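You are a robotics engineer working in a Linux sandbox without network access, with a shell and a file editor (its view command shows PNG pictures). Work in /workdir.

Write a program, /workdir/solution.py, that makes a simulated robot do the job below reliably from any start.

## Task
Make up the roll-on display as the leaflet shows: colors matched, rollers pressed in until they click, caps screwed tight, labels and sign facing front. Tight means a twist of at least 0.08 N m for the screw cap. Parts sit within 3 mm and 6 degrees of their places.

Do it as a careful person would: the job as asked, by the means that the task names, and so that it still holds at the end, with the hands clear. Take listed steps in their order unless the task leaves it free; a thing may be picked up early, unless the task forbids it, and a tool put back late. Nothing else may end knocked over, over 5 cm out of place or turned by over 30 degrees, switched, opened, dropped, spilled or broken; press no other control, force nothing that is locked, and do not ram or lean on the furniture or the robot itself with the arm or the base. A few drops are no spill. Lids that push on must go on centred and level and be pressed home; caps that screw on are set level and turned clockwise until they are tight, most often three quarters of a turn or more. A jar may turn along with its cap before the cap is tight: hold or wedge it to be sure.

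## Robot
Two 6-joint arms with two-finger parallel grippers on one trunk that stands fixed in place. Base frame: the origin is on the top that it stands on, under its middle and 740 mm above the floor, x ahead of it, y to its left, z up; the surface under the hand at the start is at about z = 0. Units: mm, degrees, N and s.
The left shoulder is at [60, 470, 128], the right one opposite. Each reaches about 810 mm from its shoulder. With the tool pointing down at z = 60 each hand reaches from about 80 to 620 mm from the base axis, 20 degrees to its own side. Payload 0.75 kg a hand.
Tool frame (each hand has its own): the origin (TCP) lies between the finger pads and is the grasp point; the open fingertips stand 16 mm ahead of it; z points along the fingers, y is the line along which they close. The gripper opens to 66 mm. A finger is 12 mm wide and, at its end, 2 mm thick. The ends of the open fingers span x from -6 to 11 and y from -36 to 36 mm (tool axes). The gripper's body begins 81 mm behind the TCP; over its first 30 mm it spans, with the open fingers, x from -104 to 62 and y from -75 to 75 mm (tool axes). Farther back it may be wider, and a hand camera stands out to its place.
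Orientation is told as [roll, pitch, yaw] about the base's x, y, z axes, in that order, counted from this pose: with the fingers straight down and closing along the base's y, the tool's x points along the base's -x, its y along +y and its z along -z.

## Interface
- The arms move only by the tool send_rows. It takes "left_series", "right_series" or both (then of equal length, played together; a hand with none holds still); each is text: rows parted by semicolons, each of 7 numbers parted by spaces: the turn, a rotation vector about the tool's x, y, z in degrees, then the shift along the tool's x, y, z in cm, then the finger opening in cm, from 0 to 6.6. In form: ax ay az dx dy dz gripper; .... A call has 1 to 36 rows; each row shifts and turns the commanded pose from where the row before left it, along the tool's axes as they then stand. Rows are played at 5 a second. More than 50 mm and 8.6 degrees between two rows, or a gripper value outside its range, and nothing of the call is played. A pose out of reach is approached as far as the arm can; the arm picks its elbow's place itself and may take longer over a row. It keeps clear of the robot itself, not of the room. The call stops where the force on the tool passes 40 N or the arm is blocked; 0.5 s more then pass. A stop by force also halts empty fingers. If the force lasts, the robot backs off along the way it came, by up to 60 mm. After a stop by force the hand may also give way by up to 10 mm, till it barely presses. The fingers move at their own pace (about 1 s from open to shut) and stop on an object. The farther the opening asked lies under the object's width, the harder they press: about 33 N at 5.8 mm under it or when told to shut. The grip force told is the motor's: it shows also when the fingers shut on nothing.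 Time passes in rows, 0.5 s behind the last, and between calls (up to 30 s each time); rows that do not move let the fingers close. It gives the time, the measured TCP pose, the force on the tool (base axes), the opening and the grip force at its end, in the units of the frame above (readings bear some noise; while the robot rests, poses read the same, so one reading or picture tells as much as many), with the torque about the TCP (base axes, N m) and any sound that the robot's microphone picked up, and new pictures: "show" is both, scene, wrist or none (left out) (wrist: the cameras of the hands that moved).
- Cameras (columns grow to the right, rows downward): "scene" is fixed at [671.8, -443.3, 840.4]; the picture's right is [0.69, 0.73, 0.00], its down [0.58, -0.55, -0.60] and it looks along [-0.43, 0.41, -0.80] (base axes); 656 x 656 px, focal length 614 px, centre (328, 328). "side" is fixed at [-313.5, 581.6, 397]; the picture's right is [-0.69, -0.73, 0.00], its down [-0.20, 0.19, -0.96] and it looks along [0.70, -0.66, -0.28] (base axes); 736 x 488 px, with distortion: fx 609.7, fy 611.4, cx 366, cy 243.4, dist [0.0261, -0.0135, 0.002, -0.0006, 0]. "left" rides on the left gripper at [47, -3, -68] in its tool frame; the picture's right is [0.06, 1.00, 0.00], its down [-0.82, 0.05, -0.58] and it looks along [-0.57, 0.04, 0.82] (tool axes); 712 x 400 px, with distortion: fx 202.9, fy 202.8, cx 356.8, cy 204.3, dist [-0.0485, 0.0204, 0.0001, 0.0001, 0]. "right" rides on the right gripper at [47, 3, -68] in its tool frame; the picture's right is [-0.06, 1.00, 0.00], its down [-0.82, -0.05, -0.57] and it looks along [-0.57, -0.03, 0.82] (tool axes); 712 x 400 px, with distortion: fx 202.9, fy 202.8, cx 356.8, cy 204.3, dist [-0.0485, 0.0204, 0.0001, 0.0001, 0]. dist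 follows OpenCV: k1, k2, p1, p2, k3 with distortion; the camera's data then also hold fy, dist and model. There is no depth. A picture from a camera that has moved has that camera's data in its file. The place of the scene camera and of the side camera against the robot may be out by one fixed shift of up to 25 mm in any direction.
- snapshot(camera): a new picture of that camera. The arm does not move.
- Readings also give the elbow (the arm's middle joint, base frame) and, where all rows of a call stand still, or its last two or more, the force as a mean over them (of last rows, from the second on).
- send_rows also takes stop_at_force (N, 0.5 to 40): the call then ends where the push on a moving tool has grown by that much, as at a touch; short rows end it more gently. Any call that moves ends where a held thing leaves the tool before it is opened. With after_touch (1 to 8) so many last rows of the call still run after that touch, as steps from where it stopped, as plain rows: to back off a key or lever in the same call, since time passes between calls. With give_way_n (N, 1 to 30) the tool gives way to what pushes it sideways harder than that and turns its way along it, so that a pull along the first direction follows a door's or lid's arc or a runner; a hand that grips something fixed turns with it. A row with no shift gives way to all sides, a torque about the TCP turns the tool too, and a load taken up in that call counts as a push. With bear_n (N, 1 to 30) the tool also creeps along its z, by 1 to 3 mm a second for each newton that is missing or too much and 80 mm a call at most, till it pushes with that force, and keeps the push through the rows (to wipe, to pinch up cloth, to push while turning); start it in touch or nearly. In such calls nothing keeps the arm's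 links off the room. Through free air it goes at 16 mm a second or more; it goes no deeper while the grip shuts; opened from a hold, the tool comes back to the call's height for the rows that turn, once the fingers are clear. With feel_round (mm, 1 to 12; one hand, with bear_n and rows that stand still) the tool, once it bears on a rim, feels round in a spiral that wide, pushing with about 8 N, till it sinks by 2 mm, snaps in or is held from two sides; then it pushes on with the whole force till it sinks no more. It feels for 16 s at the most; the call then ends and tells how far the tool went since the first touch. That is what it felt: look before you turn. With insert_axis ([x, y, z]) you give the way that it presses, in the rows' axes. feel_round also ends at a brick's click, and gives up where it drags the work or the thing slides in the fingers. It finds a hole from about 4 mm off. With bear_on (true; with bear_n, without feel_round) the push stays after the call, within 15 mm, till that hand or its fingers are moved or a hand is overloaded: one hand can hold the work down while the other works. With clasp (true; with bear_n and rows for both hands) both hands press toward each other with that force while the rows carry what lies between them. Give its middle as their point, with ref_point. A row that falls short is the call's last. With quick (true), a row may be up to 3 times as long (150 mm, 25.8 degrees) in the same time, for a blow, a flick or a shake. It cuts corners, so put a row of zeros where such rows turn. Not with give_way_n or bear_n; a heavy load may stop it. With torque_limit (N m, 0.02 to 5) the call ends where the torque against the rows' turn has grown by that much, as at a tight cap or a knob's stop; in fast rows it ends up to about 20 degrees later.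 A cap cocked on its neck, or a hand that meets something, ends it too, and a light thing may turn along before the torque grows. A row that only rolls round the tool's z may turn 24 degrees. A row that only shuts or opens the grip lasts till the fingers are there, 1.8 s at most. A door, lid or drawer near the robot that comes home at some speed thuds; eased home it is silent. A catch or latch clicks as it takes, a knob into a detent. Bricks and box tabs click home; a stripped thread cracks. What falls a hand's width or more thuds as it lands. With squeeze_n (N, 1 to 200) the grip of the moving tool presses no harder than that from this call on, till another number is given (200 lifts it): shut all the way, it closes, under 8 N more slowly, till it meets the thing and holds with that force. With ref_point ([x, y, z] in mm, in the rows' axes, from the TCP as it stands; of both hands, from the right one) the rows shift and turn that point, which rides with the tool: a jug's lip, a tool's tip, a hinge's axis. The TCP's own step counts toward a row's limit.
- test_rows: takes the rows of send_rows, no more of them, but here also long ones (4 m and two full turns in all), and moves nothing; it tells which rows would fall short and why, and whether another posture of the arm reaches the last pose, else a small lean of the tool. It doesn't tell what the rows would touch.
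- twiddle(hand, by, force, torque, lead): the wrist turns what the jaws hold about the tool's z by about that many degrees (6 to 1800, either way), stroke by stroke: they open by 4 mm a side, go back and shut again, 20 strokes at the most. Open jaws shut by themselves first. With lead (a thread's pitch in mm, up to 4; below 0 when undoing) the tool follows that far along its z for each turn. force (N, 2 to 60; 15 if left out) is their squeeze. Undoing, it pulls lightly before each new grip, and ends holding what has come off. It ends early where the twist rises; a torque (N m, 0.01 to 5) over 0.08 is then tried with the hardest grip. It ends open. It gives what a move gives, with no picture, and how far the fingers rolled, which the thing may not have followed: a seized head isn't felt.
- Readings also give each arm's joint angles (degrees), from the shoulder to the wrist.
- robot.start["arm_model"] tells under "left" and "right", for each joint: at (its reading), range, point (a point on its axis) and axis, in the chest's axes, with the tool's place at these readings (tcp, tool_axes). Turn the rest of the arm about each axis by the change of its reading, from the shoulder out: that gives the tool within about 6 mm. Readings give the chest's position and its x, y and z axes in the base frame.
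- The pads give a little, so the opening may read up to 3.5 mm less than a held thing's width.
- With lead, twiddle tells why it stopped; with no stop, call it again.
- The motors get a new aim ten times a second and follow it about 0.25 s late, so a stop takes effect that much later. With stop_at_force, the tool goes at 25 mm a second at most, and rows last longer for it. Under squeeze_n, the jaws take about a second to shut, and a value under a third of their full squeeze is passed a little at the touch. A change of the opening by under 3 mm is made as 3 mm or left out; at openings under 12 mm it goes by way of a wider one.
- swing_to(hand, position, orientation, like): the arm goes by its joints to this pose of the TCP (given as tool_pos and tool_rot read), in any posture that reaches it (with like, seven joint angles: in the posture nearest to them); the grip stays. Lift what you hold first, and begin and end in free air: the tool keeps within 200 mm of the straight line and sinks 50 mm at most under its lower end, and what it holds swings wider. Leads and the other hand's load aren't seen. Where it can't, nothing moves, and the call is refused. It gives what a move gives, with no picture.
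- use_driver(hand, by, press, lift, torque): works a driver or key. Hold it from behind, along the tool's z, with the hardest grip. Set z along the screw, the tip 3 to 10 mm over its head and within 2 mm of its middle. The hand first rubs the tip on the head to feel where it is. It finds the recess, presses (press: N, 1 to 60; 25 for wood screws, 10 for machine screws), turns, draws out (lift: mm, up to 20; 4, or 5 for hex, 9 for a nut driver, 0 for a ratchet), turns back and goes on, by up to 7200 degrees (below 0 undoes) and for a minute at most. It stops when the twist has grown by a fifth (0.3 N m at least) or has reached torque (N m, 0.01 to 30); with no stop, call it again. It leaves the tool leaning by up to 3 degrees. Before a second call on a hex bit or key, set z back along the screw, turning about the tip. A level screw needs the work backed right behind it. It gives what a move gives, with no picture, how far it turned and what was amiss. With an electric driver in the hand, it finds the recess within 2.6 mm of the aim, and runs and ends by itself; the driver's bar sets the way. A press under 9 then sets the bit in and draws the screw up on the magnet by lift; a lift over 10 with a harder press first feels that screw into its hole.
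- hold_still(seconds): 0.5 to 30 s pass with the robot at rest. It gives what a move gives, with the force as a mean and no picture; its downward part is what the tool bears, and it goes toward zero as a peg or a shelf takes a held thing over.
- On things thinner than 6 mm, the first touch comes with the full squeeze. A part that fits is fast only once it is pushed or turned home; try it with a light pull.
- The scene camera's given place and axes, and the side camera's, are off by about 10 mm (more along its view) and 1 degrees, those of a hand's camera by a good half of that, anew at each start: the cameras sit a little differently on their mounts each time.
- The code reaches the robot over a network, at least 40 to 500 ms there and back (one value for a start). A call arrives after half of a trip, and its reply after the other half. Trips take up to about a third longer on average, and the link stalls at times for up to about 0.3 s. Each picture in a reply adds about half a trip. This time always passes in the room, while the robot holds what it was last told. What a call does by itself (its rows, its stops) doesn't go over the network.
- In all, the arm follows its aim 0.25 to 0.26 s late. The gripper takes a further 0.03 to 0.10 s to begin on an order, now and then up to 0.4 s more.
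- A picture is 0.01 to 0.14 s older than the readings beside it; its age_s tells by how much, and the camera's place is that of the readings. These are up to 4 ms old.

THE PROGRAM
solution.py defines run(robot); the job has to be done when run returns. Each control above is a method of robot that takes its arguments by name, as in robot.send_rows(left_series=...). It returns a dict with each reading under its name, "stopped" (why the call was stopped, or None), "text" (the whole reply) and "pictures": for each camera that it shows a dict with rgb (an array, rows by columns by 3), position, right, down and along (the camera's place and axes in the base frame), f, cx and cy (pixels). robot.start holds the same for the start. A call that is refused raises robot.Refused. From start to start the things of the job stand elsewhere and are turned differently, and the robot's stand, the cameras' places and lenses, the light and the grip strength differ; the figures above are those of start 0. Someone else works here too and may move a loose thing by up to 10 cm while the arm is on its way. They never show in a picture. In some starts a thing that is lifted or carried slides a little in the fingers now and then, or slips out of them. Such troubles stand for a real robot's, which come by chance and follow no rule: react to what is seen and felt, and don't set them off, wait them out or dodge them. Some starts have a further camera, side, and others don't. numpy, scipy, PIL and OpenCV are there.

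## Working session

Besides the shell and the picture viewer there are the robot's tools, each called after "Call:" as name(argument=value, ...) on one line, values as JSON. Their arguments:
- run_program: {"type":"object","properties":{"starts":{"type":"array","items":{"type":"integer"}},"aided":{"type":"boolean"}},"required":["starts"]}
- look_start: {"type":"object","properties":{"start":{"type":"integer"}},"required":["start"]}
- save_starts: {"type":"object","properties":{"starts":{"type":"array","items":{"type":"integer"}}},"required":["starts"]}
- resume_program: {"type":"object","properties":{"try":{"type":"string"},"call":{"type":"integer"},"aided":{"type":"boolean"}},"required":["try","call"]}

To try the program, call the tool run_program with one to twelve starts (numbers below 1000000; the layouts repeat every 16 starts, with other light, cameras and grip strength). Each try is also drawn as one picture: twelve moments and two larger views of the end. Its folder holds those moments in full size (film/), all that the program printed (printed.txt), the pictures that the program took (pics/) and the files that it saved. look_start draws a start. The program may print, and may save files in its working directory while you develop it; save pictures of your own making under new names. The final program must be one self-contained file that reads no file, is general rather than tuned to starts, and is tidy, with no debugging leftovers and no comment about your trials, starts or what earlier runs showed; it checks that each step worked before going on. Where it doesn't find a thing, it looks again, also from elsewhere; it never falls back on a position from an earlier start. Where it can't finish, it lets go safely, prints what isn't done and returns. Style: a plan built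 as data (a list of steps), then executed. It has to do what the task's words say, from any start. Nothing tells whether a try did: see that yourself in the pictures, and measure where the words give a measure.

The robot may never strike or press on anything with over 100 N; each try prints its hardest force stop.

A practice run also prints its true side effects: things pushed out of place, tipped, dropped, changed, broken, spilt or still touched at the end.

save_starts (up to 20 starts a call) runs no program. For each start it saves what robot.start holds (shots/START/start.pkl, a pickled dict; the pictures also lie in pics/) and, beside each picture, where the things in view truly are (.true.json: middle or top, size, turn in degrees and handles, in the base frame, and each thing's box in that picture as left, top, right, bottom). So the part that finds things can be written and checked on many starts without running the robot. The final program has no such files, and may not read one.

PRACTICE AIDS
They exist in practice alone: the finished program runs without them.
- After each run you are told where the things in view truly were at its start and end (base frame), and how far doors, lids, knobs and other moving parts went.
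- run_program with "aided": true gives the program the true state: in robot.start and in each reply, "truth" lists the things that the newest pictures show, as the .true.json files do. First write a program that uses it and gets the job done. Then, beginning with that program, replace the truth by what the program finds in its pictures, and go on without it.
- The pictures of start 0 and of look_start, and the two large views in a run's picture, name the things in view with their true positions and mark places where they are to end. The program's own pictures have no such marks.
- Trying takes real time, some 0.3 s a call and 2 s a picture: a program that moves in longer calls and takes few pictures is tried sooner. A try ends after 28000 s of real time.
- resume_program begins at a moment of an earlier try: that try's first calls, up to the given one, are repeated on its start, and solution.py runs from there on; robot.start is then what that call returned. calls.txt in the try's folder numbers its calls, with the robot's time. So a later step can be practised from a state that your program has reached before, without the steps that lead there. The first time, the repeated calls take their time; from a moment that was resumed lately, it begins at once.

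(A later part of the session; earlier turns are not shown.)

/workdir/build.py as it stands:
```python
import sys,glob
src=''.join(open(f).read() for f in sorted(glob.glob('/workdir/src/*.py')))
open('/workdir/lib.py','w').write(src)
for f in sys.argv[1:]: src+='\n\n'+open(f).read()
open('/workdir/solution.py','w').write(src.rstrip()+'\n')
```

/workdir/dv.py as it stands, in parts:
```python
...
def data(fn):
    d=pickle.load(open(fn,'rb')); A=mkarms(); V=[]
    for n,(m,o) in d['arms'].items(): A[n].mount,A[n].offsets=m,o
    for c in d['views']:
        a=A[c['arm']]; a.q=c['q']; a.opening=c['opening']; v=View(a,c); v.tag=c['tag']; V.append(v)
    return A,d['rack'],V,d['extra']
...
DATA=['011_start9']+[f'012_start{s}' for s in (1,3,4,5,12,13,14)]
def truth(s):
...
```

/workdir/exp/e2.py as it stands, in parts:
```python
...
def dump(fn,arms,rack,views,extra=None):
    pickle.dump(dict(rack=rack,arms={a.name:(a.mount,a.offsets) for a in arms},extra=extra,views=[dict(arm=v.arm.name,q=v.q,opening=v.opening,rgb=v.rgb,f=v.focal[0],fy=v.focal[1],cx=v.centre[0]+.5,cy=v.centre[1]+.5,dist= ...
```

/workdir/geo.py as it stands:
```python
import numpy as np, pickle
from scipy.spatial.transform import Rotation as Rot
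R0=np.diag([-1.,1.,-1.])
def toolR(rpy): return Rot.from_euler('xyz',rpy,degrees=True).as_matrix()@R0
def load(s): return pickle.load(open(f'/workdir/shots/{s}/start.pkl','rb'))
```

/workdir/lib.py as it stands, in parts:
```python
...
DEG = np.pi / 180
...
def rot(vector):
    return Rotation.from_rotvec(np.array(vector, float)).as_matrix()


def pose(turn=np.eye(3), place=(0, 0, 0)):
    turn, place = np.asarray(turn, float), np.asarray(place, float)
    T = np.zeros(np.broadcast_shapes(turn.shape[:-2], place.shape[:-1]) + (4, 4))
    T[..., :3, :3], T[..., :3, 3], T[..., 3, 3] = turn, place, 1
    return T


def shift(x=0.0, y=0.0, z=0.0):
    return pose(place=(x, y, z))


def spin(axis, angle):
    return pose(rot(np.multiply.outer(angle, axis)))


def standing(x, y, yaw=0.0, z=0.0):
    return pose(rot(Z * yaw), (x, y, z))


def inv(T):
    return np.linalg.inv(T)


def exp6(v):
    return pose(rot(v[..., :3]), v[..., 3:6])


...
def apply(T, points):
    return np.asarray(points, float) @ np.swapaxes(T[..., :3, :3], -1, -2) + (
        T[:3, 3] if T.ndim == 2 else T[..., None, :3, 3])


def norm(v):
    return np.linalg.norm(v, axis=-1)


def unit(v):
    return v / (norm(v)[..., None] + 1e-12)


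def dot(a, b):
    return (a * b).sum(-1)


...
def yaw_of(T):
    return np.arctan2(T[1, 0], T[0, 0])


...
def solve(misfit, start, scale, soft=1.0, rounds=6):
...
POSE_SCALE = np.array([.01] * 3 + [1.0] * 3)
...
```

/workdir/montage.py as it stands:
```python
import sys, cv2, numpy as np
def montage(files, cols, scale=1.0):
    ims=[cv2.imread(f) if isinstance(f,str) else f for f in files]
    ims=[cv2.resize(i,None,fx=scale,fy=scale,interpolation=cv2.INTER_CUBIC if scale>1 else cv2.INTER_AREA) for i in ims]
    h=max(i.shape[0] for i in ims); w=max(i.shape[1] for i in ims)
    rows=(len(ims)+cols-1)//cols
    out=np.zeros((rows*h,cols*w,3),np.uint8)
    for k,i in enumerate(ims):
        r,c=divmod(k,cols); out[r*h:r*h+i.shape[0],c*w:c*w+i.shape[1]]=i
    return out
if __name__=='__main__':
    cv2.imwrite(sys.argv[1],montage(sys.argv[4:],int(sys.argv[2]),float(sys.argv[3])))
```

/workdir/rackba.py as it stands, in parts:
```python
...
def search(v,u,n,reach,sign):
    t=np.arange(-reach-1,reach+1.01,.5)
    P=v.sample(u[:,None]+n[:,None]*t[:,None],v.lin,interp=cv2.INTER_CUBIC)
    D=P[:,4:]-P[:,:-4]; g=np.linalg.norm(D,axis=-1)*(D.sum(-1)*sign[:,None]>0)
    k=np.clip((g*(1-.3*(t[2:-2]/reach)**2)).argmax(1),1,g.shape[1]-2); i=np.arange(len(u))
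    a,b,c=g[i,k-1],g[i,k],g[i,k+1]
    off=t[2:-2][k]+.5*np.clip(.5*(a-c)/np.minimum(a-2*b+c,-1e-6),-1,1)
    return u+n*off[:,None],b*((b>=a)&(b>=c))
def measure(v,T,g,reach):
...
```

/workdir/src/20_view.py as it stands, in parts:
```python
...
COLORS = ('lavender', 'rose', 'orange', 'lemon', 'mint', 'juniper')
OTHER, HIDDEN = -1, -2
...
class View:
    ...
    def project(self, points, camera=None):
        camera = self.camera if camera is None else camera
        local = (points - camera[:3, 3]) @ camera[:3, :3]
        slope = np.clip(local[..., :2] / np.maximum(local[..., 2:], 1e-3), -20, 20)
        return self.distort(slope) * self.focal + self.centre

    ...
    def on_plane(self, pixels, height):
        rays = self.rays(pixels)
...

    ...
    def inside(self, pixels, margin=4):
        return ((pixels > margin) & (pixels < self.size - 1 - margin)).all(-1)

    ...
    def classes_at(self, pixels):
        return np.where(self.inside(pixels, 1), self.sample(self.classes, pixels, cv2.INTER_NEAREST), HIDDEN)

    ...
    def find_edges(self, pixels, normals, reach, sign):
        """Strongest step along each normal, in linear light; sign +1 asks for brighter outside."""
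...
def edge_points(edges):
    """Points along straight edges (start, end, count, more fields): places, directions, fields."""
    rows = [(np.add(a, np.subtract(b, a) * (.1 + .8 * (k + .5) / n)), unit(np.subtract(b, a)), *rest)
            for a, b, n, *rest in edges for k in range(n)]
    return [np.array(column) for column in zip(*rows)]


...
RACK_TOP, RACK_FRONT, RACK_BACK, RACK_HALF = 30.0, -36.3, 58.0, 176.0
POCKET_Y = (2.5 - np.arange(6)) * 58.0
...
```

```bash
cd /workdir; cat > src/30_parts.py <<'E'

# ---------------------------------------------------------------------------- shapes of the parts
# A part's frame lies in the middle of its foot, z up as it stands in the display, its front to -x.

class Turned:
    """A round part whose colored body is a stack of cylinders (radius, bottom, top)."""

    def __init__(self, stack, height, ball=None):
        self.stack, self.height, self.ball = np.array(stack, float), height, ball
        self.radius = self.stack[:, 0].max()
        self.colored_middle = self.stack[-1, 2] / 2

    @staticmethod
    def ring(count):
        angles = np.arange(count) * 2 * np.pi / count
        return np.stack([np.cos(angles), np.sin(angles), 0 * angles], 1)

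    def faces(self, eye):
        return [np.vstack([self.ring(12) * r + Z * z for z in (low, high)]) for r, low, high in self.stack]

    def hits(self, eye, points):
        rays, hit = points - eye, False
        a, b = dot(rays[:, :2], rays[:, :2]) + 1e-9, rays[:, :2] @ eye[:2]
        for r, *heights in self.stack:
            square = b * b - a * (eye[:2] @ eye[:2] - r * r)
            root = np.sqrt(np.abs(square))
            ends = np.sort((np.array(heights)[:, None] - eye[2]) / (rays[:, 2] + 1e-9), 0)
            hit = hit | ((square > 0) & (np.maximum((-b - root) / a, ends[0]) < np.minimum((-b + root) / a, ends[1])))
        return hit

    def outline(self, eye):
        """Points of the colored outline as seen from the eye, with its direction and outward."""
        ring, rows = self.ring(40), []
        for r, low, high in self.stack:
            for z, end in ((low, -1), (high, 1)):
                rows.append((ring * r + Z * z, np.cross(Z, ring), ring * r + Z * end * (high - low) / 2))
            if norm(eye[:2]) > 1.1 * r and high - low > 3:
                heights = np.arange(low + 1.5, high - 1, 1.3)[:, None] * Z
                for side in (1, -1):
                    out = rot(Z * (np.arctan2(eye[1], eye[0]) + side * np.arccos(r / norm(eye[:2])))) @ X
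                    rows.append((heights + out * r, 0 * heights + Z, 0 * heights + out))
        points, along, away = (np.vstack(column) for column in zip(*rows))
        outward = unit(np.cross(along, points - eye))
        outward *= np.sign(dot(outward, away))[:, None]
        seen = ~self.hits(eye, points + .12 * outward)
        if self.ball:
            rays, middle = unit(points - eye), Z * (self.height - self.ball) - eye
            seen &= (norm(np.cross(rays, middle)) > self.ball + .7) | (rays @ middle > norm(points - eye))
        return points[seen], along[seen], outward[seen]


class Bottle:
    """A square bottle with a colored label on each side."""
    height, radius, colored_middle, logo = 76.0, 15.0, 39.0, 46.5
    sides = spin(Z, np.arange(4) * np.pi / 2)
    label = np.array([(-15.1, y, z) for y, z in ((-13, 22), (13, 22), (13, 56), (-13, 56))])
    edges = edge_points(list(zip(label, np.roll(label, -1, 0), (10, 12, 10, 12), (-Z, Y, Z, -Y))))

    def facing(self, eye, least):
        return [side for side in self.sides if unit(apply(inv(side), eye) - self.label.mean(0))[0] < -least]

    def faces(self, eye):
        return [apply(side, self.label) for side in self.facing(eye, .1)]

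    def outline(self, eye):
        points, along, outward = self.edges
        rows = [(apply(s, points), apply(s, along), apply(s, outward)) for s in self.facing(eye, .17)]
        return [np.vstack(column) for column in zip(*rows, [np.zeros((0, 3))] * 3)]


SHAPES = {'bottle': Bottle(),
          'plug': Turned(((7.4, .3, 9), (9.4, 9, 10.5), (8.7, 10.5, 21)), 27, ball=7),
          'cap': Turned(((13.5, 0, 34),), 34)}


def resting(kind, x, y, heading, lying, floor=0.0):
    """Pose of a part that stands, or lies with its top toward the heading, centred over (x, y)."""
    shape = SHAPES[kind]
    if not lying:
        return standing(x, y, heading, floor)
    dip = 4 * DEG if kind == 'plug' else 0
    return (standing(x, y, heading, floor + shape.radius - 4 * np.sin(dip)) @ spin(Y, np.pi / 2 + dip)
            @ shift(z=-shape.height / 2))


def middle_of(kind, T):
    return apply(T, Z * SHAPES[kind].height / 2)


def is_lying(T):
    return abs(T[2, 2]) < .6


def overlap(view, kind, color, T):
    """How well a pose matches the color in a view (0 to 1), and the pixels that say so."""
    local = apply(inv(T), view.eye)
    if (T[:3, 3] - view.eye) @ view.camera[:3, 2] < 25:
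        return 0, 0
    faces = [view.project(apply(T, face)) for face in SHAPES[kind].faces(local)]
    if not faces:
        return 0, 0
    pixels = np.vstack(faces)
    margin = 2 + .15 * np.ptp(pixels, axis=0).min()
    (x0, y0), (x1, y1) = np.int32(np.clip([pixels.min(0) - margin, pixels.max(0) + margin + 1], 0, view.size))
    if x1 <= x0 or y1 <= y0:
        return 0, 0
    classes = view.classes[y0:y1, x0:x1]
    drawn = np.zeros(classes.shape, np.uint8)
    for face in faces:
        corners = face.mean(0) + (face - face.mean(0)) * (1 - .45 / max(norm(face - face.mean(0)).mean(), 1))
        cv2.fillConvexPoly(drawn, cv2.convexHull(np.int32((corners - (x0, y0)) * 16)), 1, shift=4)
    drawn, seen = (drawn > 0) & (classes != HIDDEN), classes == color
    return (drawn & seen).sum() / max((drawn | seen).sum(), 1), drawn.sum()


def agreement(views, kind, color, T):
    """Overlap in the better views; a part may be hidden behind another one in the rest."""
    scores = np.array([overlap(view, kind, color, T) for view in views], float).reshape(-1, 2)
    scores = scores[scores[:, 1] >= 25]
    if not len(scores):
        return 0.0
    weights = np.sqrt(scores[:, 1]) * (.15 + scores[:, 0])
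    return weights @ scores[:, 0] / (weights.sum() + 1.5)


def measure_outline(view, kind, color, T, reach):
    """Where the part's colored outline is found in a view, within reach mm of the pose."""
    points, along, outward = SHAPES[kind].outline(apply(inv(T), view.eye))
    if len(points):
        camera = inv(T) @ view.camera
        pixels, normals, width = view.normals(points, along, outward, camera)
        span = int(np.clip(reach * np.median(width), 2, 30)) + 3
        steps = np.arange(-span, span + 1.0)
        own = view.classes_at(pixels[:, None] + normals[:, None] * steps[:, None]) == color
        sums = np.cumsum(np.pad(own, ((0, 0), (1, 0))), 1)
        drop = 2 * sums[:, 3:-3] - sums[:, :-6] - sums[:, 6:]
        offsets = steps[3:-2] - .5
        best = (drop - .9 * np.abs(offsets) / span).argmax(1)
        found, strength = view.find_edges(pixels + normals * offsets[best][:, None], normals, 1.5, 0)
        good = ((drop[np.arange(len(best)), best] >= 2) & (strength > 2) & view.inside(found)
                & (view.classes_at(found + 2 * normals) != HIDDEN) & (view.classes_at(found - 2 * normals) == color))
        return points[good], found[good], normals[good]
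    return points, np.zeros((0, 2)), np.zeros((0, 2))


ON_TABLE = np.array([.4 * DEG, .4 * DEG, 25 * DEG, 15, 15, .4])


def fit_pose(views, measure, T, frame, spread, reaches=(5, 2.5, 1.2, 1)):
    """Move a pose about a frame, within a spread, till its edges lie on those that are measured.

    Gives the pose and the number of edge points that agree with it.
    """
    def moved(v):
        return frame @ exp6(v) @ inv(frame) @ T

    change, count = np.zeros(6), 0
    for reach in reaches:
        seen = [(view, *measure(view, moved(change), reach)) for view in views]
        if sum(len(s[1]) for s in seen) < 8:
            return T, 0

        def misfit(v):
            now = moved(v)
            return np.concatenate([dot(view.project(apply(now, points)) - found, normals) / .6
                                   for view, points, found, normals in seen] + [np.repeat(v / spread / 3, 9)])

        change, errors, _ = solve(misfit, change, POSE_SCALE, 1, 2)
        count = (np.abs(errors[:-54]) < 2).sum()
    return moved(change), count


def fit_part(views, kind, color, T, spread=ON_TABLE, frame=None, reaches=(5, 2.5, 1.2, 1)):
    frame = pose(place=middle_of(kind, T)) if frame is None else frame
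    return fit_pose(views, lambda view, now, reach: measure_outline(view, kind, color, now, reach),
                    T, frame, spread, reaches)


def best_views(views, kind, color, T, count):
    scores = [np.prod(np.power(overlap(view, kind, color, T), (1, .5))) for view in views]
    return [views[i] for i in np.argsort(scores)[::-1][:count] if scores[i] > 0]


def color_blobs(view, color):
    mask = cv2.morphologyEx(np.uint8(view.classes == color), cv2.MORPH_CLOSE, np.ones((3, 3), np.uint8))
    _, _, stats, middles = cv2.connectedComponentsWithStats(mask)
    return [(middle, area) for middle, area in zip(middles[1:], stats[1:, 4]) if area >= 20]


def search_part(views, kind, color, floors, allowed, ways=(False, True)):
    """The best-matching pose of a part at rest, and its score.

    floors(x, y) tells the height of what a part would rest on; allowed(place) limits the search.
    """
    shape, guesses = SHAPES[kind], []
    for view in views:
        for (pixel, area), lying, floor in itertools.product(color_blobs(view, color), ways, floors.heights):
            place = view.on_plane(pixel, floor + (shape.radius if lying else shape.colored_middle))
            if kind == 'bottle':
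                place += unit((place - view.eye) * [1, 1, 0]) * (-8 if lying else 12)
            if floors(place) == floor and allowed(place) and norm(place - view.eye) < 560:
                T = resting(kind, *place[:2], np.arctan2(*(place - view.eye)[1::-1]), lying, floor)
                score, pixels = overlap(view, kind, color, T)
                if score > .15 and .3 < area / pixels < 2.5:
                    guesses.append((np.sqrt(area) * score, T, lying, floor))
    tried, rough = [], []
    for _, T, lying, floor in sorted(guesses, key=lambda g: -g[0]):
        place = middle_of(kind, T)
        if not any(lying == way and norm(place - other) < 9 for other, way in tried):
            tried.append((place, lying))
            rough.append((agreement(views, kind, color, T), T, lying, floor))
    best = (None, 0.0)
    for score, T, lying, floor in sorted(rough, key=lambda g: -g[0])[:5]:
        if score < .45 * best[1]:
            break
        near, place = best_views(views, kind, color, T, 5), middle_of(kind, T)
        headings = np.arange(0, 360 if lying else 90 if kind == 'bottle' else 1, 22.5) * DEG
        options = sorted((resting(kind, *place[:2], heading, lying, floor) for heading in headings),
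                         key=lambda option: -agreement(near, kind, color, option))
        for option in options[:3 if lying and kind != 'cap' else 1]:
            option, _ = fit_part(near, kind, color, option)
            score = agreement(views, kind, color, option)
            if score > best[1] and allowed(middle_of(kind, option)):
                best = (option, score)
    return best

E
python3 build.py; cat > c3.py <<'E'
from dv import *
import time,sys
class Floors:
    heights=(0,8,30)
    def __init__(s,rack): s.r=inv(rack)
    def __call__(s,p):
        x,y,_=apply(s.r,p)
        if not(RACK_FRONT<x<RACK_BACK and abs(y)<RACK_HALF): return 0
        return 8 if abs(x)<16 and abs(POCKET_Y-y).min()<16 else 30
res={}
for run in DATA:
    A,rack,V,_=data(f'runs/{run}/data.pkl'); s=int(run.split('start')[1]); tr=truth(s); t0=time.time(); out=[]; res[run]={}
    for kind in SHAPES:
        for c in range(6):
            T,sc=search_part(V,kind,c,Floors(rack),lambda p:0<p[0]<620 and abs(p[1])<560)
            if T is None: out.append(f'{kind}{c} NONE'); continue
            m=middle_of(kind,T); res[run][kind,c]=T
            t=min((t for t in tr if kind in t['name'] and(kind!='bottle' or COLORS[c] in t['name'])),key=lambda t:norm(m-t['centre'])); e=m-t['centre']
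            ex=f" y{(yaw_of(T)/DEG-t['yaw']+45)%90-45:.0f}" if kind=='bottle' else ''
            out.append(f"{kind[0]}{c}{'L' if is_lying(T) else ''} {sc:.2f} "+(f"({e[0]:.0f},{e[1]:.0f},{e[2]:.0f}){ex}" if norm(e)<12 else f'??{m.round()}'))
    print(run,round(time.time()-t0,1),' | '.join(out))
pickle.dump(res,open('c3.pkl','wb'))
E
python3 c3.py
```

```text
011_start9 12.4 b0 0.78 (5,-6,1) y-6 | b1 0.76 (4,-7,1) y2 | b2 0.77 (5,-3,2) y-5 | b3 0.81 (6,-7,1) y-2 | b4 0.81 (8,-6,-0) y0 | b5 0.85 (7,-4,1) y-5 | p0L 0.75 (5,-3,1) | p1L 0.62 ??[374.   8.  28.] | p2L 0.65 (3,-7,-0) | p3L 0.76 (-1,-5,-0) | p4L 0.71 (-1,-3,0) | p5L 0.62 ??[ 189. -270.    8.] | c0 0.82 (-2,-6,-2) | c1 0.83 (-3,-4,0) | c2L 0.85 (-2,-5,-1) | c3L 0.67 (-3,-6,-1) | c4 0.85 ??[ 279. -353.   16.] | c5 0.78 ??[ 355. -475.   17.]
012_start1 13.5 b0 0.86 (2,1,0) y4 | b1 0.72 (2,1,1) y0 | b2 0.83 (2,2,0) y-0 | b3 0.87 (2,1,1) y-1 | b4 0.80 (0,3,0) y2 | b5 0.81 (1,2,1) y-0 | p0L 0.62 ??[324. 109.  36.] | p1L 0.74 (3,2,-1) | p2L 0.65 (9,1,-1) | p3L 0.85 (2,1,0) | p4L 0.82 (2,2,-1) | p5L 0.77 ??[ 118. -193.    8.] | c0 0.83 (4,1,0) | c1 0.75 (4,1,0) | c2L 0.71 (3,2,-0) | c3 0.86 (4,1,-1) | c4 0.85 ??[ 375. -271.   16.] | c5 0.80 ??[ 321. -306.   17.]
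012_start3 11.3 b0 0.81 (0,3,0) y-2 | b1 0.71 (1,2,0) y-0 | b2 0.78 (2,2,0) y0 | b3L 0.65 ??[ 387. -503.   15.] | b4 0.79 (2,1,1) y1 | b5 0.81 (2,2,1) y-1 | p0L 0.67 (-3,1,-1) | p1L 0.65 ??[374.   3.  27.] | p2L 0.74 (1,2,1) | p3L 0.81 (0,2,0) | p4L 0.74 (6,-0,-1) | p5L 0.61 ??[ 285. -265.    8.] | c0 0.84 (1,3,-1) | c1L 0.68 (2,4,0) | c2L 0.77 (2,3,-0) | c3 0.87 (2,3,-1) | c4L 0.84 ??[ 377. -344.   13.] | c5 0.79 ??[ 316. -434.   17.]
012_start4 13.2 b0 0.85 (3,-2,2) y-0 | b1 0.80 (-1,1,-1) y-1 | b2 0.71 (-1,-3,2) y-1 | b3 0.75 (4,1,-0) y1 | b4 0.81 (2,1,-1) y-0 | b5 0.85 (4,0,0) y-1 | p0L 0.70 (3,-3,-0) | p1L 0.76 (-1,-1,-1) | p2L 0.71 (2,-1,0) | p3L 0.79 (3,2,-1) | p4L 0.75 (-4,-0,-1) | p5L 0.59 ??[ 407. -160.    9.] | c0L 0.49 ??[319. 281.  21.] | c1 0.78 (-6,0,1) | c2L 0.75 (-4,-1,-4) | c3 0.68 (-5,-1,0) | c4 0.85 ??[ 179. -277.   16.] | c5 0.75 ??[ 313. -448.   19.]
012_start5 11.1 b0 0.78 (2,3,1) y1 | b1 0.68 (1,2,0) y3 | b2 0.74 (2,4,0) y1 | b3 0.65 (2,6,1) y3 | b4 0.84 (1,4,1) y-1 | b5 0.76 (1,3,1) y1 | p0L 0.69 (1,2,-0) | p1L 0.64 ??[377.   1.  34.] | p2L 0.80 (4,3,-1) | p3L 0.82 (2,3,-1) | p4L 0.73 (4,3,-1) | p5L 0.62 ??[ 289. -273.    9.] | c0 0.78 (5,4,-1) | c1L 0.85 (6,2,-2) | c2 0.90 (5,3,-2) | c3 0.73 (6,2,-1) | c4 0.86 ??[ 301. -352.   16.] | c5L 0.80 ??[ 343. -291.   13.]
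012_start12 12.9 b0 0.85 (3,-2,1) y-0 | b1 0.75 (4,-1,1) y1 | b2 0.77 (5,-1,0) y1 | b3 0.84 (4,-1,1) y-1 | b4 0.81 (4,-2,1) y-0 | b5 0.78 (4,-1,1) y-1 | p0L 0.72 (9,1,-1) | p1L 0.68 (5,-1,0) | p2L 0.86 (6,-2,-0) | p3L 0.74 (4,-1,1) | p4L 0.64 (5,-1,-0) | p5L 0.80 ??[336. 150.   9.] | c0 0.78 (6,-1,-1) | c1 0.86 (6,-2,0) | c2L 0.85 (5,-2,-3) | c3L 0.70 (6,-2,-3) | c4L 0.81 ??[ 355. -256.   13.] | c5L 0.78 ??[ 205. -349.   12.]
012_start13 11.2 b0 0.81 (9,2,0) y0 | b1 0.74 (8,2,0) y-3 | b2 0.82 (8,2,1) y3 | b3 0.67 (8,2,1) y0 | b4 0.77 (7,3,1) y2 | b5 0.73 (9,2,-0) y2 | p0L 0.76 (5,6,-1) | p1L 0.83 (9,2,-0) | p2L 0.83 (9,2,0) | p3L 0.72 (4,0,1) | p4L 0.73 ??[ 210. -234.    8.] | p5L 0.78 ??[336. 117.   9.] | c0L 0.75 (9,2,-1) | c1 0.78 (9,4,-0) | c2L 0.90 (9,3,-0) | c3L 0.73 (9,1,-1) | c4 0.84 ??[ 266. -298.   17.] | c5 0.73 ??[ 306. -388.   16.]
012_start14 12.0 b0 0.83 (-2,2,0) y-1 | b1 0.83 (-3,2,1) y-1 | b2 0.80 (-0,3,-0) y-2 | b3 0.87 (-3,2,1) y-0 | b4 0.83 (-5,2,2) y0 | b5 0.80 (0,3,1) y-1 | p0L 0.63 ??[370.  61.  32.] | p1L 0.84 (-0,1,1) | p2L 0.61 ??[373. -41.  34.] | p3L 0.77 (-6,-0,0) | p4L 0.62 ??[ 373. -157.   36.] | p5L 0.80 ??[ 212. -388.    8.] | c0 0.80 (1,4,-1) | c1L 0.85 (2,0,-0) | c2L 0.77 (1,2,-1) | c3 0.89 (3,4,-1) | c4 0.84 ??[ 301. -357.   15.] | c5 0.83 ??[ 346. -468.   16.]
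```

```bash
cd /workdir && ls && wc -l src/*.py exp/*.py && cat src/10_base.py
```

```text
__pycache__
boxcal.py
build.py
c1.py
c2.py
c3.pkl
c3.py
cal0.pkl
cal1.pkl
dev.py
dv.py
exp
geo.py
k1.py
k2.py
k3.py
k4.py
k5.pkl
k5.py
k6.py
k7.py
kin0.py
lib.py
montage.py
pics
rackba.pkl
rackba.py
rect.py
runs
shots
solution.py
src
start0
v
vis0.py
  153 src/10_base.py
  277 src/20_view.py
  226 src/30_parts.py
  143 src/40_arm.py
   80 src/50_room.py
   49 exp/e1.py
   43 exp/e2.py
    5 exp/head.py
    2 exp/r2.py
  978 total
"""Make up the roll-on display: bottles, roller plugs, caps and sign, in the leaflet's order.

Everything is found with the two hand cameras. The rack and the robot's own fingers serve to
calibrate cameras and joints. The job is a list of steps (PLAN), each with its own check.
Lengths are in mm, angles in radians unless a name or comment says degrees.
"""
import itertools

import cv2
import numpy as np
from scipy.spatial.transform import Rotation

DEG = np.pi / 180
X, Y, Z = np.eye(3)


class Trouble(Exception):
    """A step did not go as planned."""


# ---------------------------------------------------------------------------- geometry

def rot(vector):
    return Rotation.from_rotvec(np.array(vector, float)).as_matrix()


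def pose(turn=np.eye(3), place=(0, 0, 0)):
    turn, place = np.asarray(turn, float), np.asarray(place, float)
    T = np.zeros(np.broadcast_shapes(turn.shape[:-2], place.shape[:-1]) + (4, 4))
    T[..., :3, :3], T[..., :3, 3], T[..., 3, 3] = turn, place, 1
    return T


def shift(x=0.0, y=0.0, z=0.0):
    return pose(place=(x, y, z))


def spin(axis, angle):
    return pose(rot(np.multiply.outer(angle, axis)))


def standing(x, y, yaw=0.0, z=0.0):
    return pose(rot(Z * yaw), (x, y, z))


def inv(T):
    return np.linalg.inv(T)


def exp6(v):
    return pose(rot(v[..., :3]), v[..., 3:6])


def log6(T):
    return np.concatenate([Rotation.from_matrix(T[..., :3, :3]).as_rotvec(), T[..., :3, 3]], -1)


def apply(T, points):
    return np.asarray(points, float) @ np.swapaxes(T[..., :3, :3], -1, -2) + (
        T[:3, 3] if T.ndim == 2 else T[..., None, :3, 3])


def norm(v):
    return np.linalg.norm(v, axis=-1)


def unit(v):
    return v / (norm(v)[..., None] + 1e-12)


def dot(a, b):
    return (a * b).sum(-1)


def angle_between(a, b):
    return np.arccos(np.clip(dot(unit(a), unit(b)), -1, 1))


def yaw_of(T):
    return np.arctan2(T[1, 0], T[0, 0])


def wrap(angle):
    return (angle + np.pi) % (2 * np.pi) - np.pi


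def solve(misfit, start, scale, soft=1.0, rounds=6):
    """Robust Gauss-Newton: the best values, their misfit and their information matrix."""
    v, steps = np.array(start, float), np.diag(np.asarray(scale, float) * 1e-3)
    for _ in range(rounds):
        r = misfit(v)
        J, change = np.stack([misfit(v + step) - r for step in steps], 1) * 1e3, np.zeros(len(v))
        for _ in range(6):
            weighted = J / np.sqrt(1 + ((r + J @ change) / soft) ** 2)[:, None]
            change = -np.linalg.solve(weighted.T @ J + 1e-6 * np.eye(len(v)), weighted.T @ r)
        v += change * scale
        if np.abs(change).max() < .02:
            break
    return v, misfit(v), weighted.T @ J / np.outer(scale, scale)


POSE_SCALE = np.array([.01] * 3 + [1.0] * 3)


# ---------------------------------------------------------------------------- kinematics

AXES = np.array([Z, Y, Y, Z, Y, Z])
LINKS = np.array([[0, 0, 0], [0, 0, 0], [59.55, 0, 300], [0, 0, 200], [0, 0, 100], [0, 0, 104.75]])
FLANGE, WRIST, FOREARM = 95.0, 199.75, 300.0
UPPER_ARM, CRANK = np.hypot(59.55, 300), np.arctan2(59.55, 300)
JOINT_LOW = np.array([-150, -90, 21, -165, -92, -171]) * DEG
JOINT_HIGH = np.array([150, 66, 168, 165, 120, 171]) * DEG
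FINGERS_DOWN = np.diag([-1.0, 1.0, -1.0])


def link_frames(shoulder, q):
    """Frames of the six links and of the tool, for one set of joint angles or many."""
    T, frames = pose(place=shoulder), []
    for j in range(6):
        T = T @ pose(rot(q[..., j, None] * AXES[j]), LINKS[j])
        frames.append(T)
    return np.stack(frames + [T @ shift(z=FLANGE)], -3)


def jacobian(frames):
    axes = np.einsum('jab,jb->ja', frames[:6, :3, :3], AXES)
    return np.vstack([axes.T, np.cross(axes, frames[6, :3, 3] - frames[:6, :3, 3]).T])


def joint_angles(shoulder, T, near=None):
    """Elbow-up joint angles for tool poses; NaN where the wrist is out of reach."""
    wrist = T[..., :3, 3] - WRIST * T[..., :3, 2] - shoulder
    waist, out = np.arctan2(wrist[..., 1], wrist[..., 0]), norm(wrist[..., :2])
    cosine = (dot(wrist, wrist) - UPPER_ARM ** 2 - FOREARM ** 2) / (2 * UPPER_ARM * FOREARM)
    bend = np.arccos(np.clip(cosine, -1, 1))
    lean = np.arctan2(out, wrist[..., 2]) - np.arctan2(
        FOREARM * np.sin(bend), UPPER_ARM + FOREARM * np.cos(bend))
    M = (spin(Y, -lean - bend) @ spin(Z, -waist) @ T)[..., :3, :3]
    roll = np.arctan2(M[..., 1, 2], M[..., 0, 2])
    side = np.where(np.cos(roll - (0 if near is None else near[..., 3])) < 0, -1, 1)
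    q = np.stack([waist, lean - CRANK, bend + CRANK,
                  np.arctan2(side * M[..., 1, 2], side * M[..., 0, 2]),
                  side * np.arccos(np.clip(M[..., 2, 2], -1, 1)),
                  np.arctan2(side * M[..., 2, 1], -side * M[..., 2, 0])], -1)
    if near is not None:
        q = near + wrap(q - near)
    return np.where((np.abs(cosine) <= 1)[..., None], q, np.nan)


def tool_pose(place, yaw=0.0, tilt=0.0, roll=0.0):
    """Fingers down, turned by yaw; tilt swings the fingertips away from the camera's side."""
    return pose(rot(Z * yaw) @ rot(-Y * tilt) @ rot(X * roll) @ FINGERS_DOWN, place)
```

```bash
cd /workdir && cat src/20_view.py
```

```text
# ---------------------------------------------------------------------------- pictures

COLORS = ('lavender', 'rose', 'orange', 'lemon', 'mint', 'juniper')
OTHER, HIDDEN = -1, -2
LINEAR = (255 * (np.arange(256) / 255) ** 2.2).astype(np.float32)
FINGER_OUTLINES = (
    [(8.4, 0, 16.6), (8.4, 2.3, 16.6), (-1.6, 0, 16.6), (19, 24, -36), (-29, 7.5, -60), (0, 24, -58)],
    [(31, 6.5, -45), (31, 22, -45), (32, 7, -56), (32, 24, -56), (-29, 7.5, -60), (19, 24, -36),
     (-29, 9, -85), (28, 24, -80)])


def color_classes(rgb):
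    """Index into COLORS for each pixel. Orange and lemon must be more vivid than the wood."""
    image = cv2.GaussianBlur(np.float32(rgb), (3, 3), .6)
    red, green, blue = cv2.split(image)
    hue, saturation, value = cv2.split(cv2.cvtColor(image, cv2.COLOR_RGB2HSV))
    chroma = saturation * value
    wood = chroma[(hue > 22) & (hue < 50) & (value > 110) & (chroma > 35) & (chroma < 115)]
    warm = chroma > np.minimum(.62 * value + 9, (np.median(wood) if wood.size > 3000 else 75) + 32)
    return np.select([(hue > 245) & (hue <= 295) & (chroma > 10 + .12 * value),
                      (hue > 295) & (hue < 357) & (chroma > 20) & (value > 70),
                      (hue > 8) & (hue <= 42) & warm & (value > 85),
                      (hue > 42) & (hue < 72) & (warm | ((green - blue > 72) & (red < green + 12))) & (value > 60),
                      (hue > 85) & (hue < 170) & (chroma > 10 + .1 * value),
                      (hue > 200) & (hue <= 245) & (chroma > 12 + .2 * value)], range(6), OTHER).astype(np.int8)


class View:
    """A hand camera's picture, with the joint readings and the finger opening at its time."""

    def __init__(self, arm, picture):
        self.arm, self.q, self.opening = arm, arm.q.copy(), arm.opening
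        self.rgb = np.ascontiguousarray(picture['rgb'], np.uint8)
        self.size = np.array(self.rgb.shape[1::-1])
        self.focal = np.array([picture['f'], picture.get('fy', picture['f'])])
        self.centre = np.array([picture['cx'], picture['cy']]) - .5
        self.distortion = np.array(picture.get('dist', np.zeros(5)), float)
        self.linear, self.raw_classes = LINEAR[self.rgb], color_classes(self.rgb)
        self.update()

    def update(self):
        self.tool = self.arm.fk(self.q)
        self.camera = self.tool @ self.arm.mount
        self.eye = self.camera[:3, 3]
        self.classes = np.where(self.finger_mask(), HIDDEN, self.raw_classes).astype(np.int16)

    def distort(self, m):
        k1, k2, p1, p2, k3 = self.distortion
        x, y = m[..., 0], m[..., 1]
        r2 = np.minimum(x * x + y * y, 9)
        gain = 1 + r2 * (k1 + r2 * (k2 + r2 * k3))
        return np.stack([x * gain + 2 * p1 * x * y + p2 * (r2 + 2 * x * x),
                         y * gain + p1 * (r2 + 2 * y * y) + 2 * p2 * x * y], -1)

    def project(self, points, camera=None):
        camera = self.camera if camera is None else camera
        local = (points - camera[:3, 3]) @ camera[:3, :3]
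        slope = np.clip(local[..., :2] / np.maximum(local[..., 2:], 1e-3), -20, 20)
        return self.distort(slope) * self.focal + self.centre

    def rays(self, pixels):
        seen = (np.asarray(pixels, float) - self.centre) / self.focal
        m = seen.copy()
        for _ in range(15):
            m += .6 * (seen - self.distort(m))
        return np.concatenate([m, np.ones_like(m[..., :1])], -1) @ self.camera[:3, :3].T

    def on_plane(self, pixels, height):
        rays = self.rays(pixels)
        return self.eye + rays * ((height - self.eye[2]) / np.minimum(rays[..., 2:], -1e-3))

    def finger_mask(self):
        mask = np.zeros(self.rgb.shape[:2], np.uint8)
        for outline, side in itertools.product(FINGER_OUTLINES, (1, -1)):
            points = (np.array(outline) + Y * self.opening / 2) * [1, side, 1]
            pairs = np.linspace(points[:, None], points[None], 6).reshape(-1, 3)
            pixels = np.clip(self.project(pairs, self.arm.mount), -3000, 3000)
            cv2.fillConvexPoly(mask, cv2.convexHull(np.int32(np.round(pixels))), 1)
        return cv2.dilate(mask, np.ones((5, 5), np.uint8))

    def inside(self, pixels, margin=4):
        return ((pixels > margin) & (pixels < self.size - 1 - margin)).all(-1)

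    def sample(self, image, pixels, method=cv2.INTER_LINEAR):
        grid = np.float32(pixels).reshape(len(pixels), -1, 2)
        values = cv2.remap(image, grid, None, method, borderMode=cv2.BORDER_REPLICATE)
        return values.reshape(pixels.shape[:-1] + image.shape[2:])

    def colors_at(self, pixels):
        return self.sample(self.rgb, pixels).astype(float)

    def classes_at(self, pixels):
        return np.where(self.inside(pixels, 1), self.sample(self.classes, pixels, cv2.INTER_NEAREST), HIDDEN)

    def normals(self, points, along, outward, camera=None):
        """Pixels of edge points, their outward normals, and how wide a mm outward shows."""
        pixels = self.project(points, camera)
        normals = unit(self.project(points + along, camera) - pixels)[:, ::-1] * [-1, 1]
        width = dot(self.project(points + outward, camera) - pixels, normals)
        return pixels, normals * np.where(width < 0, -1, 1)[:, None], np.abs(width)

    def find_edges(self, pixels, normals, reach, sign):
        """Strongest step along each normal, in linear light; sign +1 asks for brighter outside."""
        steps = np.arange(-reach - 1, reach + 1.01, .5)
        profile = self.sample(self.linear, pixels[:, None] + normals[:, None] * steps[:, None],
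                              cv2.INTER_CUBIC)
        change, steps = profile[:, 4:] - profile[:, :-4], steps[2:-2]
        strength = norm(change) * (change.sum(-1) * np.reshape(sign, (-1, 1)) >= 0)
        best = np.clip((strength * (1 - .3 * (steps / reach) ** 2)).argmax(1), 1, len(steps) - 2)
        a, b, c = (strength[np.arange(len(pixels)), best + k] for k in (-1, 0, 1))
        offset = steps[best] + .5 * np.clip(.5 * (a - c) / np.minimum(a - 2 * b + c, -1e-6), -1, 1)
        return pixels + normals * offset[:, None], b * ((b >= a) & (b >= c))


def edge_points(edges):
    """Points along straight edges (start, end, count, more fields): places, directions, fields."""
    rows = [(np.add(a, np.subtract(b, a) * (.1 + .8 * (k + .5) / n)), unit(np.subtract(b, a)), *rest)
            for a, b, n, *rest in edges for k in range(n)]
    return [np.array(column) for column in zip(*rows)]


# ---------------------------------------------------------------------------- calibration

# The rack's frame: on the table under the middle of the row of pockets, x to the rear.
RACK_TOP, RACK_FRONT, RACK_BACK, RACK_HALF = 30.0, -36.3, 58.0, 176.0
POCKET_Y = (2.5 - np.arange(6)) * 58.0
PATCH_X, SLOT_X = -27.0, 44.3
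HOLE, NAME, BODY = 6, 7, 8


def rack_edges():
    """Color patches, pockets, slot, name labels and body: edge, outward, kind, side it faces."""
    edges = []

    def rectangle(middle, a, b, counts, kind, facing=None):
        for (u, v), n in zip(((a, b), (b, a)), counts):
            for s in (1, -1):
                edges.append((middle + s * u - v, middle + s * u + v, n, s * unit(u), kind,
                              -s * unit(u) if facing is None else facing))

    for i, y in enumerate(POCKET_Y):
        rectangle(np.array([PATCH_X, y, RACK_TOP]), 7 * X, 22 * Y, (8, 4), i, Z)
        rectangle(np.array([0, y, RACK_TOP]), 17.1 * X, 17.1 * Y, (4, 4), HOLE)
        rectangle(np.array([RACK_FRONT, y, 15.75]), 7.95 * Z, 24 * Y, (4, 2), NAME, -X)
    rectangle(np.array([SLOT_X, 0, RACK_TOP]), 4.4 * X, 57.1 * Y, (10, 2), HOLE)
    for z, side in ((RACK_TOP, -1), (0, 1)):
        for x, out in ((RACK_BACK, X), (RACK_FRONT, -X)):
            edges.append(((x, -RACK_HALF, z), (x, RACK_HALF, z), 30, out, BODY, side * out))
        for s, (a, b, n) in itertools.product((1, -1), ((RACK_FRONT, -20, 3), (20, RACK_BACK, 6))):
            edges.append(((a, s * RACK_HALF, z), (b, s * RACK_HALF, z), n, s * Y, BODY, side * s * Y))
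    return edge_points(edges)


RACK_EDGES = rack_edges()


def finger_edges(opening):
    """The straight outline edges of both fingers, in the tool's frame."""
    lines = (((8.42, 2.28, 16), (15.58, 17.40, -19), 14, (1, .3, 1)),
             ((-2.2, 0.02, 15), (-24.8, 6.41, -48), 14, (0, -1, 0)),
             ((8, -.1, 16.64), (-1.3, -.1, 16.64), 5, (0, -1, 1)))
    return edge_points([(np.add(a, Y * opening / 2) * m, np.add(b, Y * opening / 2) * m, n, out * m)
                        for m in np.array([[1, 1, 1], [1, -1, 1]]) for a, b, n, out in lines])


def measure_fingers(view, reach):
    points, along, outward = finger_edges(view.opening)
    pixels, normals, _ = view.normals(points, along, outward, view.arm.mount)
    found, strength = view.find_edges(pixels, normals, reach, 1)
    inner, outer = view.colors_at(found - 2.5 * normals), view.colors_at(found + 2.5 * normals)
    good = (inner.max(1) < 85) & (np.ptp(inner, axis=1) < 25) & (outer.max(1) > 115) & (strength > 12)
    return points[good], found[good], normals[good]


def measure_rack(view, camera, reach):
    points, along, outward, kind, facing = RACK_EDGES
    pixels, normals, width = view.normals(points, along, outward, camera)
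    to_eye = camera[:3, 3] - points
    found, strength = view.find_edges(pixels, normals, reach, np.where((kind < 6) | (kind == NAME), -1, 1))
    inner, outer = view.colors_at(found - 2.5 * normals), view.colors_at(found + 2.5 * normals)

    def brown(c):
        return (c[:, 0] > c[:, 2] * 1.15 + 3) & (c[:, 0] > c[:, 1] * 1.12) & (c[:, 0] < 170)

    good = np.select(
        [kind == HOLE, kind == NAME, kind == BODY],
        [brown(outer) & (outer[:, 0] > 45) & (inner[:, 0] < .7 * outer[:, 0]),
         brown(outer) & (inner[:, 2] > np.maximum(60, .6 * inner[:, 0])) & (width > .5),
         brown(inner) & (outer[:, 0] > 1.3 * inner[:, 0]) & (outer[:, 0] > 1.2 * outer[:, 2])
         & (outer[:, 0] < 1.4 * outer[:, 1])],
        brown(outer) & (view.classes_at(found - 2.5 * normals) == kind))
    good &= (view.inside(pixels, 6) & (view.classes_at(found) != HIDDEN) & (dot(to_eye, facing) > 0) & (-to_eye @ camera[:3, 2] > 30)
             & (width > .35) & (strength > 3))
    return points[good], found[good], normals[good]


def spot_rack(view):
    """Rough rack pose and camera pose in the rack's frame, from the row of color patches."""
    patches = []
    for i in range(6):
        count, labels, stats, _ = cv2.connectedComponentsWithStats(np.uint8(view.classes == i))
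        for k in np.flatnonzero(stats[1:, 4] >= 25) + 1:
            points = view.on_plane(np.argwhere(labels == k)[:, ::-1], RACK_TOP)
            middle, sides, _ = cv2.minAreaRect(np.float32(points[:, :2]))
            if 34 < max(sides) < 56 and 8 < min(sides) < 22:
                patches.append((i, np.array(middle)))
    row = []
    for (i, a), (j, b) in itertools.combinations(patches, 2):
        step = (a - b) / max(j - i, 1)
        if j > i and abs(norm(step) / 58 - 1) < .2:
            row = max(row, [(k, c) for k, c in patches if norm(c - a + (k - i) * step) < 9], key=len)
    if len(row) < 3:
        return None
    model = np.array([[PATCH_X, POCKET_Y[k], RACK_TOP] for k, _ in row])
    seen = np.array([[*c, RACK_TOP] for _, c in row])
    rack = spin(Z, np.arctan2(seen[-1, 0] - seen[0, 0], seen[0, 1] - seen[-1, 1]))
    rack[:3, 3] = seen.mean(0) - apply(rack, model.mean(0))
    camera, pixels = inv(rack) @ view.camera, view.project(seen)
    change = solve(lambda v: np.r_[(view.project(model, camera @ exp6(v)) - pixels).ravel(),
                                   v[:3] / .04, v[3:] / 10], np.zeros(6), POSE_SCALE, 3)[0]
    return rack, camera @ exp6(change)


def camera_from_rack(view, camera, reaches):
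    """Camera pose in the rack's frame from the rack's edges, with the root of its weight."""
    for reach in reaches:
        points, found, normals = measure_rack(view, camera, reach)
        if len(points) < 40:
            return None
        change, errors, information = solve(
            lambda v: np.r_[dot(view.project(points, camera @ exp6(v)) - found, normals),
                            v[:3] / .05, v[3:] / 10], np.zeros(6), POSE_SCALE, .3, 2)
        camera = camera @ exp6(change)
    if len(points) < 100 or np.median(np.abs(errors)) > .35:
        return None
    spread = np.linalg.inv(information) * .3 ** 2 + np.diag([.05 * DEG] * 3 + [.15] * 3) ** 2
    return camera, np.linalg.cholesky(np.linalg.inv(spread)).T


def fit_mount(arm, views):
    """First guess of the camera's place on the hand, from the fingers alone."""
    for reach in (24, 14, 8, 4):
        seen = [(view, *measure_fingers(view, reach)) for view in views]
        change = solve(
            lambda v: np.concatenate([dot(view.project(p, arm.nominal_mount @ exp6(v)) - found, n)
                                      for view, p, found, n in seen] + [v[:3] / .005, v[3:] / 4]),
            log6(inv(arm.nominal_mount) @ arm.mount), POSE_SCALE, 1, 2)[0]
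        arm.mount = arm.nominal_mount @ exp6(change)


def calibrate(arms, rack, sightings, finger_views):
    """Fit the rack's pose, and each arm's camera mount and joint offsets, to what was seen."""
    fingers = [(view, *measure_fingers(view, 3)) for view in finger_views]
    spread = np.array([.02] * 3 + [6] * 3 + [.03] * 6)

    def misfit(v):
        rack, out = standing(*v[:3]), []
        for arm, p in zip(arms, v[3:].reshape(-1, 12)):
            mount = arm.nominal_mount @ exp6(p[:6])
            own = [s for s in sightings if s[0].arm is arm]
            if own:
                q, cameras, weights = map(np.array, zip(*[(s[0].q, *s[1:]) for s in own]))
                errors = log6(inv(rack @ cameras) @ link_frames(arm.shoulder, q + p[6:])[:, 6] @ mount)
                out.append((weights @ errors[..., None]).ravel())
            out += [dot(view.project(points, mount) - found, normals) / .4
                    for view, points, found, normals in fingers if view.arm is arm]
            out.append(p / spread)
        return np.concatenate(out)

    start = np.concatenate([[*rack[:2, 3], yaw_of(rack)]]
                           + [np.r_[log6(inv(a.nominal_mount) @ a.mount), a.offsets] for a in arms])
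    best = solve(misfit, start, np.r_[1, 1, .01, np.tile(np.r_[POSE_SCALE, [.01] * 6], len(arms))], rounds=12)[0]
    for arm, p in zip(arms, best[3:].reshape(-1, 12)):
        arm.mount, arm.offsets = arm.nominal_mount @ exp6(p[:6]), p[6:]
    return standing(*best[:3])
```

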